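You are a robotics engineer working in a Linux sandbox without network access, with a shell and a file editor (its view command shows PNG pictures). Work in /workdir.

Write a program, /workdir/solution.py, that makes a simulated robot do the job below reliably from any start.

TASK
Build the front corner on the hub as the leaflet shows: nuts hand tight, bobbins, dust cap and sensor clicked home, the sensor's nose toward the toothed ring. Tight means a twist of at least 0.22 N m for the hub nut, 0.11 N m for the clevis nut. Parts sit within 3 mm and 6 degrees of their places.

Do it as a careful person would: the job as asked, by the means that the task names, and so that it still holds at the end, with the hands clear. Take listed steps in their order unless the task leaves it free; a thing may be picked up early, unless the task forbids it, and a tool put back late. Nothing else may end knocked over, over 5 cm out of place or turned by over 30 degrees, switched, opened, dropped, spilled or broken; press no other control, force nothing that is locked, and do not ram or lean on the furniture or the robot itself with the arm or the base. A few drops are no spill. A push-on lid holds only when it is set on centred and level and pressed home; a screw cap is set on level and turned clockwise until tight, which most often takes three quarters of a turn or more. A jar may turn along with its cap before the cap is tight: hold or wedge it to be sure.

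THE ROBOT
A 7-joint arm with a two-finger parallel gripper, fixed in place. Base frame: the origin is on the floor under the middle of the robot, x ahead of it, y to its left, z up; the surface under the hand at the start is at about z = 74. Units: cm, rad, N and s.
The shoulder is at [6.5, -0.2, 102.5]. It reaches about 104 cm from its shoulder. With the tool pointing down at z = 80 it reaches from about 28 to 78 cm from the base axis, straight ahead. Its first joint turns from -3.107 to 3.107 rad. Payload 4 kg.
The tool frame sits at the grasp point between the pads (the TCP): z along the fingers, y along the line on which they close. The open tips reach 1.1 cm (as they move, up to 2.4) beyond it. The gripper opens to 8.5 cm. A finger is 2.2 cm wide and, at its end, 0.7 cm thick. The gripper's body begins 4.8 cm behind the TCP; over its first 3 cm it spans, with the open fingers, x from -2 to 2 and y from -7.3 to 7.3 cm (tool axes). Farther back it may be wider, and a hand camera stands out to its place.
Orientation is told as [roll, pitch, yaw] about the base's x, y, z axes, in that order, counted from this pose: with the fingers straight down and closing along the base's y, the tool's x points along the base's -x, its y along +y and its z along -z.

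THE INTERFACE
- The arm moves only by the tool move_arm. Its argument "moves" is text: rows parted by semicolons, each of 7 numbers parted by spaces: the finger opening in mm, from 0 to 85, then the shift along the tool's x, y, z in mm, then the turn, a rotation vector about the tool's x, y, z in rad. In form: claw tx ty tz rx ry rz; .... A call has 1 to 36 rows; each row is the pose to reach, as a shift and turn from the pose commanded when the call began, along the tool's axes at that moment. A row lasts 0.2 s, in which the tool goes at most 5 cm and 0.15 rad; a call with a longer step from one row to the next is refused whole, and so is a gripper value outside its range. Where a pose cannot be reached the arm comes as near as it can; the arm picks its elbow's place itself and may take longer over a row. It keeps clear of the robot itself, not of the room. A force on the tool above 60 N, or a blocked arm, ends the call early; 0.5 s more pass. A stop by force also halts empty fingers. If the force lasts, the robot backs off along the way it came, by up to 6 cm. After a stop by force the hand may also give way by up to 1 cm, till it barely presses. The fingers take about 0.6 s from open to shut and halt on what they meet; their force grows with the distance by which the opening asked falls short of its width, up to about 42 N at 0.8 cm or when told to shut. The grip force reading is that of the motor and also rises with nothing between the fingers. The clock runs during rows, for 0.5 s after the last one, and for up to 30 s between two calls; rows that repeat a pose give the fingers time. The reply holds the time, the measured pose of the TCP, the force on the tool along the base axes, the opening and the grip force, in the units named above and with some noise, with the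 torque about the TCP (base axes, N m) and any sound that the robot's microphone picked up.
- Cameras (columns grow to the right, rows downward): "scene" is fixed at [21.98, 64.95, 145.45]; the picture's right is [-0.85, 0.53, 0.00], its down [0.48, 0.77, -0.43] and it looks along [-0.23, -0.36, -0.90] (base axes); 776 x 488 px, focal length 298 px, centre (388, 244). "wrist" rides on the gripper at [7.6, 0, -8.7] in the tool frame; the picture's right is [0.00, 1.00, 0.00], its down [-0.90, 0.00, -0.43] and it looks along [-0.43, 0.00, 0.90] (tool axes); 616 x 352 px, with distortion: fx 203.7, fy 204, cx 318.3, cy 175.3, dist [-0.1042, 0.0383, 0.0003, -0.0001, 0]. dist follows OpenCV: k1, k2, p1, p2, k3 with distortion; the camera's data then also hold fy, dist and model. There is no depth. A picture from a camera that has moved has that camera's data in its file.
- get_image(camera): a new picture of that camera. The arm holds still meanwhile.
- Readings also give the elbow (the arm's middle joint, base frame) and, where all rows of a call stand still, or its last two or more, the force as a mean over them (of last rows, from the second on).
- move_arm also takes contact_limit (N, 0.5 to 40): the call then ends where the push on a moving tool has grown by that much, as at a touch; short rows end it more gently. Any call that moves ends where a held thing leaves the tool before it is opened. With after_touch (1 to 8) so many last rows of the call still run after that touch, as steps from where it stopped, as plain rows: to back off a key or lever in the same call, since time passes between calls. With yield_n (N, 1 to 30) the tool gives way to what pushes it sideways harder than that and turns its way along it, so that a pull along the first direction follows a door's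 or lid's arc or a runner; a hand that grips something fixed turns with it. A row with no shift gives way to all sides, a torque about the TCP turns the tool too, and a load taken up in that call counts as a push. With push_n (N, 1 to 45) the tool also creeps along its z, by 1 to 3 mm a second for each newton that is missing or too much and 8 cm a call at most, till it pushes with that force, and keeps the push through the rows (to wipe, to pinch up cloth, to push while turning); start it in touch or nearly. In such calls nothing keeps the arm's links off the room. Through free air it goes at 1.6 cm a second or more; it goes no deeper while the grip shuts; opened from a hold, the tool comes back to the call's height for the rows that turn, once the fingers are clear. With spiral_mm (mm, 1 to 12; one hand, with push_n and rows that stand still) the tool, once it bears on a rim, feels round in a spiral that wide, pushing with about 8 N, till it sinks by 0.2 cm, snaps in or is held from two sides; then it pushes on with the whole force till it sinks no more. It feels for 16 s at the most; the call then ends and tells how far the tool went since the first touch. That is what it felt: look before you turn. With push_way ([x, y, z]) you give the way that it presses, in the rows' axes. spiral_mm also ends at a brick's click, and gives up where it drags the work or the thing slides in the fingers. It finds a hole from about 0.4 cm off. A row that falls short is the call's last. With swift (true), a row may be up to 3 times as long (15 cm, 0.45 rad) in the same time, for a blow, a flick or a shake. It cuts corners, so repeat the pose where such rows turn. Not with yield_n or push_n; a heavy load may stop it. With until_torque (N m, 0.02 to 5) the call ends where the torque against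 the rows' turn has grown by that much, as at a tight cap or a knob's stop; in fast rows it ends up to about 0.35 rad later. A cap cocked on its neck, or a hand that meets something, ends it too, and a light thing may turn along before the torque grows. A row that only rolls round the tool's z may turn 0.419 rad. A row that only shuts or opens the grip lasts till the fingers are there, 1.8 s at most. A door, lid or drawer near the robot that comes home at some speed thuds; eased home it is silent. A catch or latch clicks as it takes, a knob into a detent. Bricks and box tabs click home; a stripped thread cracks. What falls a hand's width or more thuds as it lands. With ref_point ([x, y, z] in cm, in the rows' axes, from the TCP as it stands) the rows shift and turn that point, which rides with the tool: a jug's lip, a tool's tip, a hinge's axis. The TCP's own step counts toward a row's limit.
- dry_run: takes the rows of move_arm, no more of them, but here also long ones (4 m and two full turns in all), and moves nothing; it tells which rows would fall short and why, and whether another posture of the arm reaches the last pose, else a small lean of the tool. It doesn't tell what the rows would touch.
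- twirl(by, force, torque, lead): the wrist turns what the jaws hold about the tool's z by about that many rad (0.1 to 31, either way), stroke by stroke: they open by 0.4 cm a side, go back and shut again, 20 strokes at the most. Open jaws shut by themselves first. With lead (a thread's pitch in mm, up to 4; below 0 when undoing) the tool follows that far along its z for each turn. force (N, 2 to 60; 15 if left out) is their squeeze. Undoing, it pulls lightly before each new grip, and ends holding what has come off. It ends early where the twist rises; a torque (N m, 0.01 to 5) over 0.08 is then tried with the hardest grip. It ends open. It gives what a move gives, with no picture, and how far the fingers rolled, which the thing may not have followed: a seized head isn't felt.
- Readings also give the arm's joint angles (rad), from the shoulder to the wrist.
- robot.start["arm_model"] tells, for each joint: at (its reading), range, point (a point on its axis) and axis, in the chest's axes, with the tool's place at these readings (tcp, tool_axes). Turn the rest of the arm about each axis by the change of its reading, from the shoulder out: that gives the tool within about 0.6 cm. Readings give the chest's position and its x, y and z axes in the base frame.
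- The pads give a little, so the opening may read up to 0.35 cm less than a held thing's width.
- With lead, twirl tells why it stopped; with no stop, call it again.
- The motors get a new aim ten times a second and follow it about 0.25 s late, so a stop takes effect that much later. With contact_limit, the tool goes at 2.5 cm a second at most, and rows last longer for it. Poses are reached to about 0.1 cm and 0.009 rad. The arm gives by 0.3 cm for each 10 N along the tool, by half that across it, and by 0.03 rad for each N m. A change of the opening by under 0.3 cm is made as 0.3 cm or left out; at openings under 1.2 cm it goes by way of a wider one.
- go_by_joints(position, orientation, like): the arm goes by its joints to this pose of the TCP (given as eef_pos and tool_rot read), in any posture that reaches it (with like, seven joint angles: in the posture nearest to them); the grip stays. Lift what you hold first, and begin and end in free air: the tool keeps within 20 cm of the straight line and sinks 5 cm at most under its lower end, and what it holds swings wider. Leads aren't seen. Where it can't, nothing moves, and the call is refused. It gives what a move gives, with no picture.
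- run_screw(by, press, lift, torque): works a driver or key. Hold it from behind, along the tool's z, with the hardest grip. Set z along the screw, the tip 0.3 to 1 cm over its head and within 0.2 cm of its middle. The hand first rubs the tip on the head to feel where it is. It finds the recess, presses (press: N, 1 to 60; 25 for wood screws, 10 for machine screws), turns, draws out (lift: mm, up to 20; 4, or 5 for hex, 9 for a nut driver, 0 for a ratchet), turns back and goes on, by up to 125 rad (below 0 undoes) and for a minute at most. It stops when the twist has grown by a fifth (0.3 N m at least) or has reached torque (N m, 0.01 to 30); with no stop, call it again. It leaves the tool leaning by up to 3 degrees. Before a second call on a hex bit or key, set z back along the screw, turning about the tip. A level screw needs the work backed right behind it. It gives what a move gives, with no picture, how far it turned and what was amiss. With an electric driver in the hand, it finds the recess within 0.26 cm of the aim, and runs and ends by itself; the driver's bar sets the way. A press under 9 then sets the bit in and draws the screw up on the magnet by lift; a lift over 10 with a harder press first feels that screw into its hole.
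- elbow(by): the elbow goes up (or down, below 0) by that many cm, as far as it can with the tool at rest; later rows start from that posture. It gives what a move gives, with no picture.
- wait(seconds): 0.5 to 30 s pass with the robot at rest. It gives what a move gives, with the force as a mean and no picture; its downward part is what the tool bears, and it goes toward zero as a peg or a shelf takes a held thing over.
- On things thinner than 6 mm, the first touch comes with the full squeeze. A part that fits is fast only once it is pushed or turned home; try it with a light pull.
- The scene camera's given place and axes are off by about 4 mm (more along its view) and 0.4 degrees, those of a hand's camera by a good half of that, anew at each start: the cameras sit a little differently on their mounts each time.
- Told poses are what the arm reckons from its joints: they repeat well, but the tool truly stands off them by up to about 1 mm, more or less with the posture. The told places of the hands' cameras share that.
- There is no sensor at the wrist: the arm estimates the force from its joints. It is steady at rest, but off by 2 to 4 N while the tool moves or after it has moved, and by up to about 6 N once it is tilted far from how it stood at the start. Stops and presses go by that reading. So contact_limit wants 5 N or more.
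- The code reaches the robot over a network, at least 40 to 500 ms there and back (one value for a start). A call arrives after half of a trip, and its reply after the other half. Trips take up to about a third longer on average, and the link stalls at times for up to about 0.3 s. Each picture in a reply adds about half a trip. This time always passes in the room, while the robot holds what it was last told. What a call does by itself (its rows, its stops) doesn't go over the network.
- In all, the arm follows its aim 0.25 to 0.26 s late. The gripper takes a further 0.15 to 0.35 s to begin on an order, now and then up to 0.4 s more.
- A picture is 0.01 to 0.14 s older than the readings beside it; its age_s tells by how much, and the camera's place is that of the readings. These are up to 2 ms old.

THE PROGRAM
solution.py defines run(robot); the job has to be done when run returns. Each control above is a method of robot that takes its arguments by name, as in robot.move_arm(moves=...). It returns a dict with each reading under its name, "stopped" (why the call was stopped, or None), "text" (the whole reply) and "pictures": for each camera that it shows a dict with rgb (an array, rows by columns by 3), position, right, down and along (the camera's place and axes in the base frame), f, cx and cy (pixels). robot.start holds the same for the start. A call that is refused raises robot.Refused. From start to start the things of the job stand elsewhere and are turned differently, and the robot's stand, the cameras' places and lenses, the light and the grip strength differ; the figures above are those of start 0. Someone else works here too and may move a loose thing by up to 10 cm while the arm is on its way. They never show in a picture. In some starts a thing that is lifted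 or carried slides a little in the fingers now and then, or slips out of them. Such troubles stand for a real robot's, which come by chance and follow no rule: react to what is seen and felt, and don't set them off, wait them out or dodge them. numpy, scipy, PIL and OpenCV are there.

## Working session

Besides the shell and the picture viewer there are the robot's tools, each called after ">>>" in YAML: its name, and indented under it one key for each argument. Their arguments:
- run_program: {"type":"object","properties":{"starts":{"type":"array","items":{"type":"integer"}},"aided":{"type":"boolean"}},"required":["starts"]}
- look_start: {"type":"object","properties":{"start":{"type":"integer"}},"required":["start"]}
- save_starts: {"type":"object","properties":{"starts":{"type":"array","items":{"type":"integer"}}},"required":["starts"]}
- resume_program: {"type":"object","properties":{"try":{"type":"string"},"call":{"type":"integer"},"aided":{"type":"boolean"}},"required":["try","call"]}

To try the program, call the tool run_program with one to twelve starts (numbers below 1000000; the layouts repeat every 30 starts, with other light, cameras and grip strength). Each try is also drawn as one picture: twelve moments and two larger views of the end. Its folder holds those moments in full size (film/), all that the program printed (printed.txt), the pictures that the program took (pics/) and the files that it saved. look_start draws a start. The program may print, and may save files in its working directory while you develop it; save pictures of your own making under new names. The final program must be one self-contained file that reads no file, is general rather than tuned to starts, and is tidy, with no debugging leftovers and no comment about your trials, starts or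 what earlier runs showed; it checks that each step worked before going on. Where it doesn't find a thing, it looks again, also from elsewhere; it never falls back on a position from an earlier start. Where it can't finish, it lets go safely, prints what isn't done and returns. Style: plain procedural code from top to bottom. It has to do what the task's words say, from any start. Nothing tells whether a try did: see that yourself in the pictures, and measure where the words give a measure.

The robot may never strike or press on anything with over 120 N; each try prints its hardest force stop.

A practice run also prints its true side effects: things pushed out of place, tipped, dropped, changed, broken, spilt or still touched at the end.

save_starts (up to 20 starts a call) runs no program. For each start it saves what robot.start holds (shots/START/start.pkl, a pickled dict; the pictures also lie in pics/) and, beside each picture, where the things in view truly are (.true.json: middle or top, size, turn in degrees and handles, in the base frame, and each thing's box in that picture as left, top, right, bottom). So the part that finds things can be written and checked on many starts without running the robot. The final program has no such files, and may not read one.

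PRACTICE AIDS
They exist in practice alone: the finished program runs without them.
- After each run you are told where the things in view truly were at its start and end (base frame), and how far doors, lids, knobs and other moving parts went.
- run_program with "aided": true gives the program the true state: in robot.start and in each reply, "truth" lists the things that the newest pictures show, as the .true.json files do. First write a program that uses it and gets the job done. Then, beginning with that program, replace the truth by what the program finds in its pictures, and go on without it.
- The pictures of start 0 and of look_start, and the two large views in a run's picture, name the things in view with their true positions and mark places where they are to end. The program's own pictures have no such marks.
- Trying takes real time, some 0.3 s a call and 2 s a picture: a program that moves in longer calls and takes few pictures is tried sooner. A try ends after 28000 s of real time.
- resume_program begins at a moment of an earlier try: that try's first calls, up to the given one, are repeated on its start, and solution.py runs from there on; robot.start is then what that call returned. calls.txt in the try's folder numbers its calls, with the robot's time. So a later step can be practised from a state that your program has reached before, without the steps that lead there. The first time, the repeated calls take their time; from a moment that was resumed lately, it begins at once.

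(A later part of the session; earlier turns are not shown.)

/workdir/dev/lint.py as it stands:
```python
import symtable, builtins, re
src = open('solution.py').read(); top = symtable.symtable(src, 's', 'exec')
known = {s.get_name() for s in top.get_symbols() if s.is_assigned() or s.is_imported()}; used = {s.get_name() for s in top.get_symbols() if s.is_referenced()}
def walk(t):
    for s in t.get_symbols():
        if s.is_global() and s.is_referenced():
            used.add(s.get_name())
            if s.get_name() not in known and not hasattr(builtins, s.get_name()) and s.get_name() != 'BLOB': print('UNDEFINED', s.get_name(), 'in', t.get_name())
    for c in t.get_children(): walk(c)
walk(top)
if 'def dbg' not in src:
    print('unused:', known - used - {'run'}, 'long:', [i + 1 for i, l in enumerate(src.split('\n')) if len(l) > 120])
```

View /workdir/view/a.jpg

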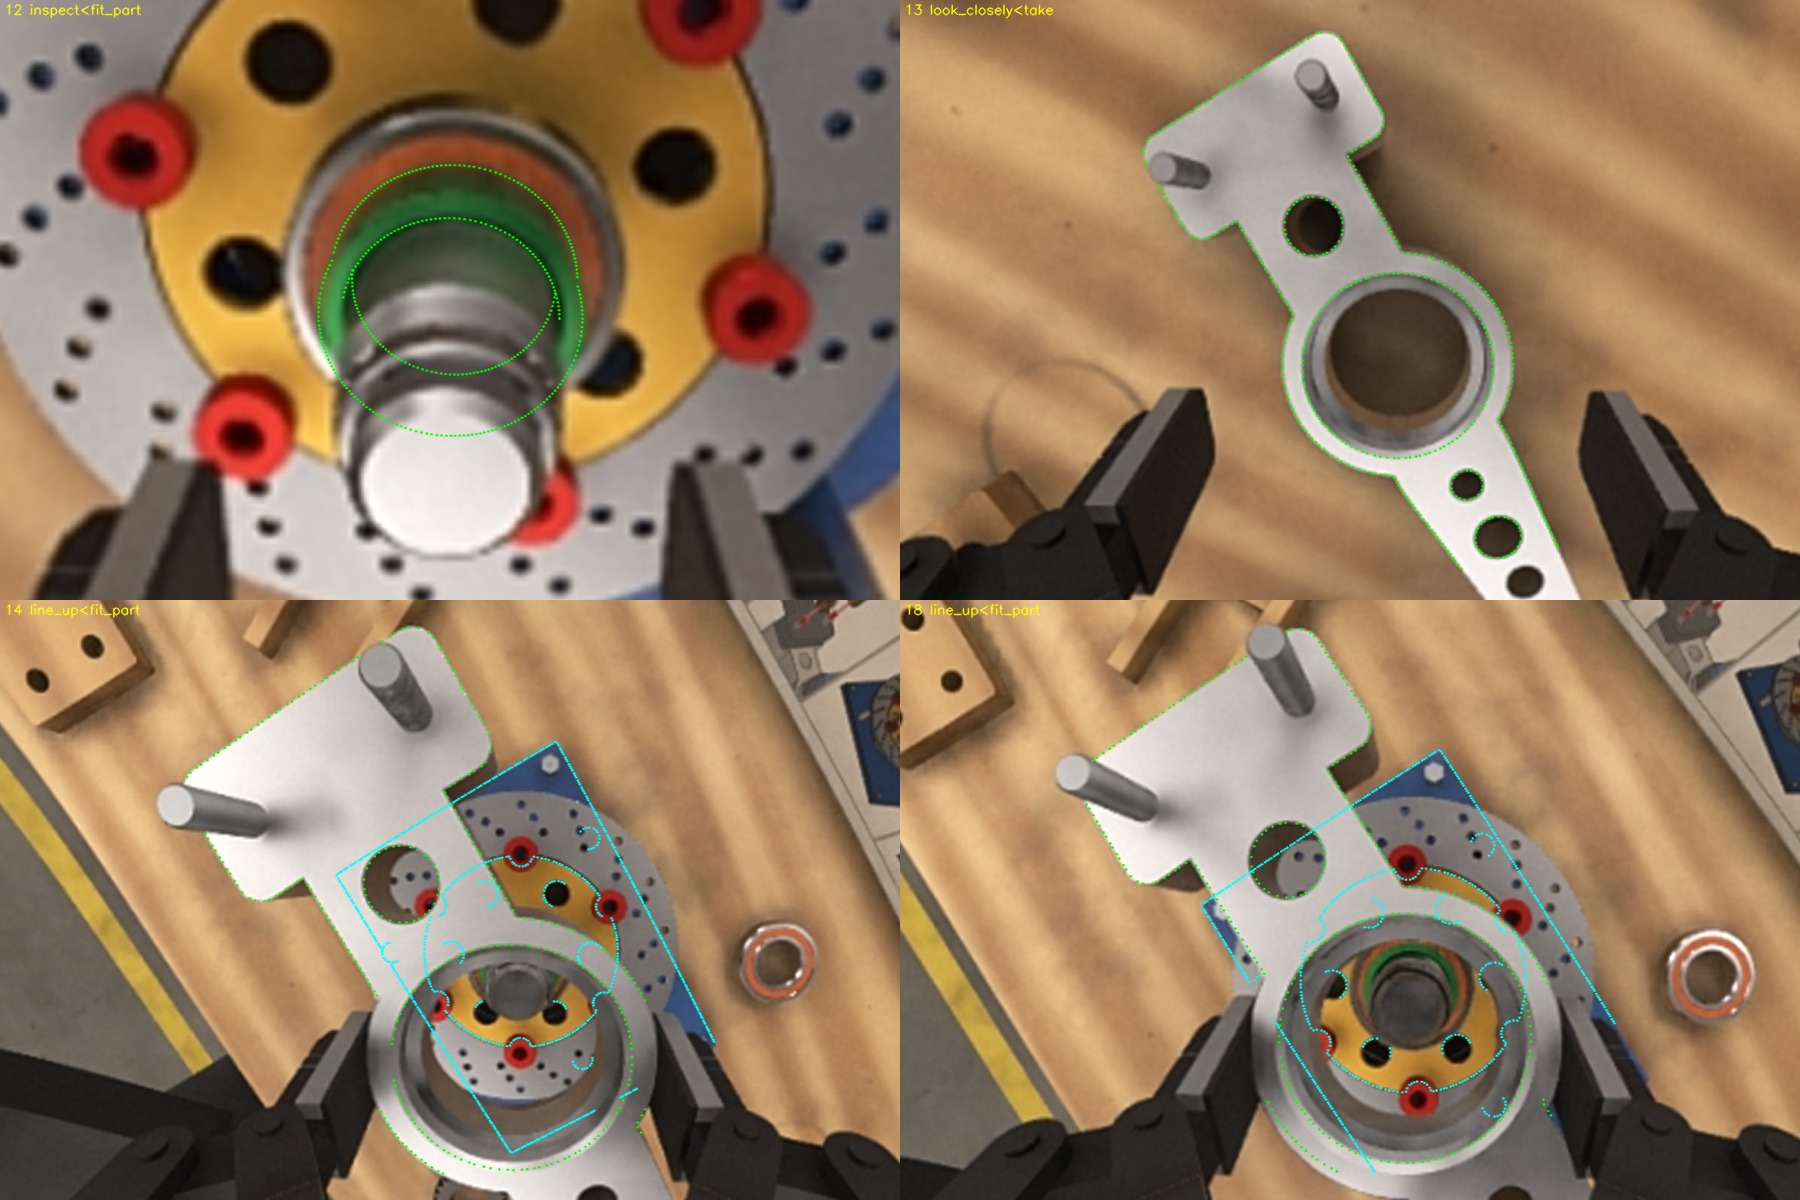

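```bash
cd /workdir && wc -l src/*.py && cat build.sh && cat src/00_head.py src/10_shapes.py
```

```text
   79 src/00_head.py
  110 src/10_shapes.py
  107 src/20_parts.py
  108 src/30_fit.py
  158 src/40_motion.py
  111 src/50_hub.py
  130 src/60_find.py
  171 src/70_pick.py
  157 src/80_place.py
   31 src/90_run.py
 1162 total
#!/bin/bash
# build.sh dev [extra files] | final
cd /workdir
if [ "$1" = final ]; then cat src/*.py | grep -v '# DEV$' > solution.py; else shift; cat src/*.py dev/devlog.py "$@" > solution.py; fi
python3 dev/lint.py; python3 -c "import solution" && date
"""Builds the front corner on the hub, step by step as the leaflet shows.

Lengths are in mm and poses are 4 x 4 matrices in the base frame. Parts are found by colour and
outline in the wrist camera's pictures, and measured by fitting their edges to those pictures.
"""
import cv2
import numpy as np
from scipy.ndimage import map_coordinates
from scipy.spatial.transform import Rotation

PI = np.pi
UP = np.array([0.0, 0.0, 1.0])


class Setback(Exception):
    """A step did not work out."""


# ---------------------------------------------------------------- poses

def pose(p=(0, 0, 0), turn=(0, 0, 0)):
    T = np.eye(4)
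    T[:3, :3] = Rotation.from_rotvec(turn).as_matrix()
    T[:3, 3] = p
    return T


def flat(x=0.0, y=0.0, z=0.0, yaw=0.0):
    return pose((x, y, z), (0, 0, yaw))


def inv(T):
    return np.linalg.inv(T)


def apply(T, points):
    return np.asarray(points, float) @ T[:3, :3].T + T[:3, 3]


def shifted(T, by):
    return pose(by) @ T


def nudged(T, twist):
    """T shifted by twist[:3] and turned about its own origin by twist[3:], along the base axes."""
    moved = pose(turn=twist[3:]) @ T
    moved[:3, 3] = T[:3, 3] + twist[:3]
    return moved


def twist_between(A, B):
    return np.r_[B[:3, 3] - A[:3, 3], Rotation.from_matrix(B[:3, :3] @ A[:3, :3].T).as_rotvec()]


def lever(A, B):
    """Takes a twist about the origin of A to the same twist about the origin of B."""
    return np.block([[np.eye(3), np.cross(np.eye(3), (A - B)[:3, 3])], [np.zeros((3, 3)), np.eye(3)]])


def yaw_of(T):
    return np.arctan2(T[1, 0], T[0, 0])


def lean_of(T):
    return np.arccos(np.clip(abs(T[2, 2]), 0, 1))


def wrap(angle, period=2 * PI):
    return (angle + period / 2) % period - period / 2


def heading(angle):
    return np.array([np.cos(angle), np.sin(angle), 0.0])


def norm(v):
    return np.linalg.norm(v, axis=-1)


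# ---------------------------------------------------------------- outlines, as signed distances

def circle(r, cx=0.0, cy=0.0):
    return lambda x, y: np.hypot(x - cx, y - cy) - r


def box(x0, x1, y0, y1, corner=0.0):
    def distance(x, y):
        dx = np.maximum(x0 - x, x - x1) + corner
        dy = np.maximum(y0 - y, y - y1) + corner
        return np.hypot(np.maximum(dx, 0), np.maximum(dy, 0)) + np.minimum(np.maximum(dx, dy), 0) - corner
    return distance


def repeated(shape, count, phase=0.0):
    def distance(x, y):
        r, angle = np.hypot(x, y), wrap(np.arctan2(y, x) - phase, 2 * PI / count)
        return shape(r * np.cos(angle), r * np.sin(angle))
    return distance


def mirrored(shape):
    return lambda x, y: shape(x, np.abs(y))


def joined(*shapes):
    return lambda x, y: np.min([shape(x, y) for shape in shapes], axis=0)


def cut(shape, *holes):
    return lambda x, y: np.maximum(shape(x, y), -joined(*holes)(x, y))


def ring(outer, inner):
    return cut(circle(outer), circle(inner))


def hexagon(flats):
    return repeated(lambda x, y: x - flats / 2, 6)


def taper(x0, half0, x1, half1):
    return lambda x, y: np.max([x0 - x, x - x1, np.abs(y) - np.interp(x, (x0, x1), (half0, half1))], axis=0)


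def gear(root, tip, teeth):
    def distance(x, y):
        rise = np.clip(1.25 - 1.7 * np.abs(wrap(teeth * np.arctan2(y, x))) / PI, 0, 1)
        return np.hypot(x, y) - root - (tip - root) * rise
    return distance


def outline(shape, grid, reach, cell, spacing):
    """Points along a shape's outline, and the outward normals there."""
    loops = cv2.findContours((grid < 0).astype(np.uint8), cv2.RETR_LIST, cv2.CHAIN_APPROX_NONE)[0]
    picks = [loop[np.linspace(0, len(loop), max(8, int(len(loop) * cell / spacing)), False).astype(int), 0]
             for loop in loops if len(loop) > 8]
    points = np.vstack(picks) * cell - reach
    for _ in range(4):
        x, y = points.T
        slope = np.c_[shape(x + 0.05, y) - shape(x - 0.05, y), shape(x, y + 0.05) - shape(x, y - 0.05)] / 0.1
        size = np.maximum(norm(slope), 0.3)[:, None]
        points = points - shape(x, y)[:, None] * slope / size ** 2
    return points, slope / size


def body(reach, *layers):
    """A body made of layers (outline, bottom, top, edges), all within reach of its axis.

    The edges that show in a picture: T all of the top outline, t and b the top and the bottom
    outline where they stand out against what is behind them.
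    """
    cell, spacing = max(0.2, reach / 200), np.clip(reach / 40, 0.6, 1.6)
    axis = np.arange(-reach, reach + cell, cell)
    grids, rows = [], [np.zeros((0, 8))]
    for shape, bottom, top, edges in layers:
        grids.append(shape(*np.meshgrid(axis, axis)).astype(np.float32))
        for edge in edges:
            points, normals = outline(shape, grids[-1], reach, cell, spacing)
            tags = [bottom if edge == 'b' else top, 0, edge == 'T', len(grids) - 1]
            tags = np.tile(tags, (len(points), 1))
            rows.append(np.c_[points, tags[:, 0], normals, tags[:, 1:]])
    rows = np.vstack(rows)
    return dict(layers=layers, grids=grids, reach=reach, cell=cell, points=rows[:, :3], normals=rows[:, 3:6],
                creased=rows[:, 6] > 0, layer=rows[:, 7].astype(int), height=max(layer[2] for layer in layers))


def inside(model, layer, points, margin=0.0):
    near = np.clip(points[..., 1::-1], -model['reach'], model['reach'])
    index = np.moveaxis(near + model['reach'], -1, 0) / model['cell']
    distance = map_coordinates(model['grids'][layer], index, order=1, mode='nearest')
    return distance + norm(points[..., 1::-1] - near) < margin


def pierces(model, starts, ways, near, far):
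    """Which of the rays, given in the body's frame, pass through it between these distances."""
    hit = np.zeros(len(starts), bool)
    rise = np.where(np.abs(ways[:, 2]) < 1e-3, 1e-3, ways[:, 2])
    middle = -np.sum(starts * ways, axis=1)
    span = model['reach'] + model['height']
    for layer, (_, bottom, top, _) in enumerate(model['layers']):
        a, b = (bottom + 0.03 - starts[:, 2]) / rise, (top - 0.03 - starts[:, 2]) / rise
        first = np.maximum(np.maximum(np.minimum(a, b), near), middle - span)
        last = np.minimum(np.minimum(np.maximum(a, b), far), middle + span)
        test = np.flatnonzero((last > first) & ~hit)
        steps = first[test, None] + (last - first)[test, None] * np.linspace(0, 1, 10)
        hit[test] = inside(model, layer, starts[test, None] + steps[..., None] * ways[test, None], -0.05).any(axis=1)
    return hit
```

```bash
cd /workdir && cat src/20_parts.py src/30_fit.py
```

```text
# ---------------------------------------------------------------- the things of the job

STUD_X, STUD_Y = -80.0, 22.0
BOBBIN_CIRCLE = 56.2
NOTCHES = repeated(circle(6.35, BOBBIN_CIRCLE), 6, PI / 6)
STUD_HOLES = mirrored(circle(4.25, 0, STUD_Y))
PAD = box(-15, 15, -33, 33, 5.3)
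DRILLINGS = [repeated(circle(2.1, 69.15 + 7 * row), 18, np.radians(5 * row)) for row in range(3)]
UPRIGHT_FACE = joined(circle(35.65), box(-70, 39, -19.1, 19.1), taper(38.3, 19.1, 110, 13), circle(13, 110),
                      box(-97, -63, -34, 34, 6))
UPRIGHT_HOLES = [circle(29.5), circle(8.7, -50), circle(5.2, 45), circle(7.8, 67), circle(6.3, 87), circle(5.3, 110)]

# The hub's frame lies on the bench under the spindle, with x toward the tall pin.
HUB = body(140, (box(-100, 128, -82, 82), 0, 8.6, 't'), (circle(48), 8.6, 25, ''),
           (repeated(circle(6, 76), 3), 8.6, 41, 't'),
           (cut(circle(55.6), NOTCHES, repeated(circle(7.3, 40), 6)), 42.5, 46.2, 't'),
           (circle(22), 47, 53, ''), (circle(15), 53, 125, ''), (circle(12), 125, 135, ''),
           (circle(9, 110), 8.6, 75, ''), (circle(4.7, 110), 75, 105, ''))

# The leaflet's frame lies in the middle of its foot; it leans back along y.
LEAFLET = body(225, *[(box(-215, 215, 0.45 * z - 3, 200), z, z + 40, '') for z in range(0, 280, 40)])

# A part's frame lies in its underside.
MODELS = {
    'brake disc': body(94, (cut(ring(90.1, 56.4), NOTCHES, *DRILLINGS), 0, 4.6, 'T')),
    'upright': body(126, (cut(UPRIGHT_FACE, *UPRIGHT_HOLES), 13, 35, 'T'), (ring(35.6, 23), 0, 26, ''),
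                    (mirrored(circle(4, STUD_X, STUD_Y)), 35, 59, '')),
    'bobbin': body(12, (ring(9.5, 3.5), 10, 18, 'tb'), (circle(6), 0, 10, '')),
    'shim': body(37, (cut(PAD, STUD_HOLES), 0, 3, 'tb')),
    'spacer': body(22, (ring(19.35, 16.0), 0, 14, 'tb')),
    'hub nut': body(27, (cut(hexagon(41), circle(14.7)), 0, 12, 'Tb')),
    'dust cap': body(19, (circle(16), 0, 11, 'tb'), (circle(14), 11, 13.5, 't')),
    'clevis': body(50, (cut(joined(PAD, mirrored(box(-45.9, 0, 7.9, 15, 1.5)), box(-19, 0, -12, 12)), STUD_HOLES),
                        0, 11.8, 't')),
    'seal ring': body(28, (ring(25.05, 15.4), 1, 6.8, 'tb')),
    'toothed ring': body(31, (cut(gear(24.9, 28, 24), circle(15.4)), 0, 10, 't')),
    'bearing': body(30, (ring(23.9, 19.15), 11.5, 12.7, 'T'), (ring(27.5, 15.3), 0, 11.5, '')),
    'sensor': body(18, (circle(7.9), 12, 34.5, 'tb'), (box(-14.5, -7, -3.9, 3.9), 19, 26.5, 't'),
                   (circle(5), 0, 12, '')),
    'clevis nut': body(11, (circle(3), 11, 11, ''), (cut(hexagon(13.8), circle(4.15)), 0, 11, 'T')),
}

# What these parts are laid out on, roughly.
RESTS = {
    'brake disc': body(100, (repeated(box(26, 38, -95, 95), 2), -16, 0, 'T')),
    'bobbin': body(35, (circle(32), -5, 9, '')),
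    'sensor': body(37, (circle(34), -5, 12, '')),
    'shim': body(37, (box(-22, 22, -20, 20), -12, -1, '')),
}

# How many there are, how often each repeats in a turn, how high it lies over the bench when laid out,
# and the colours of its first layers.
KINDS = {
    'brake disc': (1, 6, 16, ('grey',)),
    'upright': (1, 1, 0, ('grey',)),
    'bobbin': (6, 0, 5, ('red',)),
    'shim': (1, 2, 12, ('purple',)),
    'spacer': (1, 0, 0, ('green',)),
    'hub nut': (1, 6, 0, ('blue',)),
    'dust cap': (1, 0, 0, ('yellow',)),
    'clevis': (1, 1, 0, ('black',)),
    'seal ring': (1, 0, 0, ('black',)),
    'toothed ring': (1, 24, 0, ('black',)),
    'bearing': (2, 0, 0, ('orange',)),
    'sensor': (1, 1, 5, ('black', 'orange')),
    'clevis nut': (2, 6, 0, ('hollow',)),
}

# The leaflet's steps: the part, what it is fitted to, its seat there, how far above the seat it begins to
# engage, and how far above the seat the hand is done with lowering it.
STEPS = [dict(zip(('kind', 'base', 'seat', 'entry', 'short'), row)) for row in (
    ('brake disc', 'hub', flat(z=41.6), 8, 11),
    *[('bobbin', 'hub', flat(yaw=PI / 6 + k * PI / 3) @ flat(BOBBIN_CIRCLE, 0, 37), 10, 1.5)
      for k in (0, 3, 1, 4, 2, 5)],
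    ('seal ring', 'hub', flat(z=53.6), 82, 12),
    ('bearing', 'hub', flat(z=62), 73, 5),
    ('spacer', 'hub', flat(z=74.5), 61, 0),
    ('upright', 'hub', flat(z=62), 73, 0),
    ('bearing', 'hub', flat(z=88.5), 47, 7),
    ('toothed ring', 'hub', flat(z=102), 33, 0),
    ('hub nut', 'hub', flat(z=112), 23, 6.3),
    ('dust cap', 'hub', flat(z=126), 9, 1),
    ('sensor', 'upright', flat(45, 0, 22.8), 12, 1.3),
    ('shim', 'upright', flat(STUD_X, 0, 35), 24, 3.5),
    ('clevis', 'upright', flat(STUD_X, 0, 38), 21, 0),
    ('clevis nut', 'upright', flat(STUD_X, STUD_Y, 50), 9, 6.6),
    ('clevis nut', 'upright', flat(STUD_X, -STUD_Y, 50), 9, 6.6))]
CLICKING = ('bobbin', 'dust cap', 'sensor')

# The pitch, and the torque to tighten to in N m: about twice the least that counts as tight.
THREADS = {'hub nut': (1.5, 0.45), 'clevis nut': (1.25, 0.22)}

# Each colour is above zero where it holds. Its arguments tell how much lighter, redder and bluer than
# the bench's wood a pixel is, as logarithms.
COLOURS = {
    'wood': lambda light, red, blue: [0.17 - blue, blue + 0.35, red + 0.2, 0.25 - red, light + 1.0],
    'grey': lambda light, red, blue: [blue - 0.17, 0.55 - blue, -0.07 - red, red + 0.4, light + 0.5],
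    'black': lambda light, red, blue: [blue - 0.1, 0.65 - blue, 0.05 - red, red + 0.45, (-0.3 - light) / 2],
    'hollow': lambda light, red, blue: [(-0.85 - light) / 7, 0.45 - red, 0.55 - blue],
    'red': lambda light, red, blue: [(red - 0.6) / 2, 0.6 - blue],
    'orange': lambda light, red, blue: [1.3 * (red + blue - 0.16), red + 0.05, 0.45 - blue, light + 0.9],
    'yellow': lambda light, red, blue: [-0.35 - blue, red + 0.3, light + 0.4],
    'green': lambda light, red, blue: [-0.35 - red, 0.2 - blue],
    'blue': lambda light, red, blue: [-0.35 - red, blue - 0.55],
    'purple': lambda light, red, blue: [red - 0.02, blue - 0.6],
}

# ---------------------------------------------------------------- measuring in pictures

def project(view, points):
    local = apply(inv(view['camera']), points)
    depth = np.maximum(local[..., 2], 1.0)
    x, y = local[..., 0] / depth, local[..., 1] / depth
    k1, k2, p1, p2, k3 = view['dist']
    r2 = np.minimum(x * x + y * y, 9.0)
    radial = 1 + r2 * (k1 + r2 * (k2 + r2 * k3))
    bent = [x * radial + 2 * p1 * x * y + p2 * (r2 + 2 * x * x), y * radial + p1 * (r2 + 2 * y * y) + 2 * p2 * x * y]
    return np.stack(bent, axis=-1) * view['focal'] + view['centre']


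def sample(image, pixels, how=cv2.INTER_LINEAR):
    pixels = np.clip(pixels, -50, 5000).astype(np.float32)
    return cv2.remap(image, pixels[..., 0], pixels[..., 1], how)


def tip_reach(opening):
    """How far the fingertips stand out beyond the TCP; they swing on links of 57 mm."""
    return np.sqrt(57.15 ** 2 - (opening / 2 - 6) ** 2) - 32.6


def clear_of_hand(view, opening):
    """The pixels that neither the fingers nor the picture's border spoil."""
    clear = np.zeros(view['image'].shape[:2], np.uint8)
    clear[4:-4, 4:-4] = 1
    half, tip = opening / 2, tip_reach(opening)
    pad = [(11.5, half, tip), (11.5, half + 5, tip), (11.5, half + 5, tip - 39), (11.5, half, tip - 39)]
    back = [(9, half + 2, tip), (9, half + 9, tip), (10, half + 16, tip - 36), (10, half + 2, tip - 39)]
    links = [(14, half + 2, tip - 36), (15, half + 32, tip - 42), (20, 75, -55), (20, 5, -50)]
    palm = [(22, 0, -46), (22, 40, -46), (38, 75, -70), (38, 0, -70)]
    for piece in (pad, back, links, palm):
        for side in (-1, 1):
            corners = [(front * x, side * y, z) for x, y, z in piece for front in (-1, 1)]
            hull = cv2.convexHull(np.rint(project(view, apply(view['tool'], corners))).astype(np.int32))
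            cv2.fillConvexPoly(clear, hull, 0)
    return cv2.erode(clear, np.ones((3, 3), np.uint8))


def showing(model, T, view, others=()):
    """The indices of the body's edge points that this view shows."""
    points = apply(T, model['points'])
    keep = np.flatnonzero(sample(view['clear'], project(view, points)[None], cv2.INTER_NEAREST)[0])
    eye = view['camera'][:3, 3]
    local, normals = model['points'][keep], model['normals'][keep]
    ways = apply(inv(T), eye) - local
    ways /= norm(ways)[:, None]
    starts = local + 0.1 * normals
    behind = pierces(model, starts, -ways, 0.3, 3.0) & ~model['creased'][keep]
    keep = keep[~(pierces(model, starts, ways, 0.3, 4.0) | pierces(model, starts, ways, 4.0, 300) | behind)]
    for other, place in others:
        starts = apply(inv(place), points[keep])
        ways = apply(inv(place), eye) - starts
        keep = keep[~pierces(other, starts, ways / norm(ways)[:, None], 1.0, 300)]
    return keep


def edge_offsets(model, T, view, chosen, search):
    """For edge points: how many pixels off the picture's edge lies, how clear it is, and pixels per mm."""
    points = apply(T, model['points'][chosen])
    pixels = project(view, points)
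    rates = np.stack([project(view, points + 0.1 * axis) - pixels for axis in np.eye(3)], axis=2) / 0.1
    along = np.einsum('nij,nj->ni', rates, np.cross(UP, model['normals'][chosen]) @ T[:3, :3].T)
    along /= np.maximum(norm(along), 1e-6)[:, None]
    across = np.c_[-along[:, 1], along[:, 0]]
    steps = np.arange(-search - 1.5, search + 1.6, 0.5)
    line = pixels[:, None] + steps[None, :, None] * across[:, None]
    profile = np.mean([sample(view['image'], line + s * along[:, None], cv2.INTER_CUBIC) for s in (-0.7, 0, 0.7)], 0)
    slope = (profile[:, 4:] + profile[:, 3:-1] - profile[:, 1:-3] - profile[:, :-4]) / 3
    grey = slope.mean(axis=2, keepdims=True)
    slope = norm(grey + 2.0 * (slope - grey))
    left, mid, right = slope[:, :-2], slope[:, 1:-1], slope[:, 2:]
    places = steps[3:-3]
    merit = mid * (mid >= left) * (mid > right) * np.exp(-0.5 * (places / search) ** 2)
    best = np.arange(len(points)), merit.argmax(axis=1)
    bend = np.minimum(left[best] - 2 * mid[best] + right[best], -1e-6)
    offset = places[best[1]] + np.clip(0.25 * (left[best] - right[best]) / bend, -0.5, 0.5)
    clarity = np.clip((mid[best] - 5) / 20, 0, 1) * (merit[best] > 0)
    return points, offset, clarity, np.einsum('ni,nij->nj', across, rates)


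def edge_equations(model, T, view, chosen, search, origin):
    """Weighted equations for a twist of the body about origin, and the share of edges that agree."""
    points, offset, clarity, rate = edge_offsets(model, T, view, chosen, search)
    weight = np.sqrt(clarity / (1 + (offset / (0.25 * search)) ** 2)) / max(0.6, 0.15 * search)
    agree = (np.abs(offset) < 0.8) & (clarity > 0.15)
    return np.c_[rate, np.cross(points - origin, rate)] * weight[:, None], offset * weight, agree


def fit(model, T, views, slack, search=6, others=()):
    """Fits a body's pose to pictures. slack: how far each of the six freedoms may be off.

    Returns the pose and the share of its edges that are found where they should be.
    """
    start, stiffness = T, np.diag(1 / np.maximum(slack, 1e-5) ** 2)
    searches = [s for s in (24, 16, 10, 6, 4, 2.5) if s <= search for _ in range(2)] + [1.5] * 4
    for turn, reach in enumerate(searches):
        if turn in (0, len(searches) - 4):
            chosen = [showing(model, T, view, others) for view in views]
        sets = [edge_equations(model, T, v, c, reach, T[:3, 3]) for v, c in zip(views, chosen) if len(c) > 10]
        if not sets:
            return start, 0.0
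        A, b, agree = (np.concatenate(column) for column in zip(*sets))
        T = nudged(T, np.linalg.solve(A.T @ A + stiffness, A.T @ b + stiffness @ twist_between(T, start)))
    return T, agree.mean()
```

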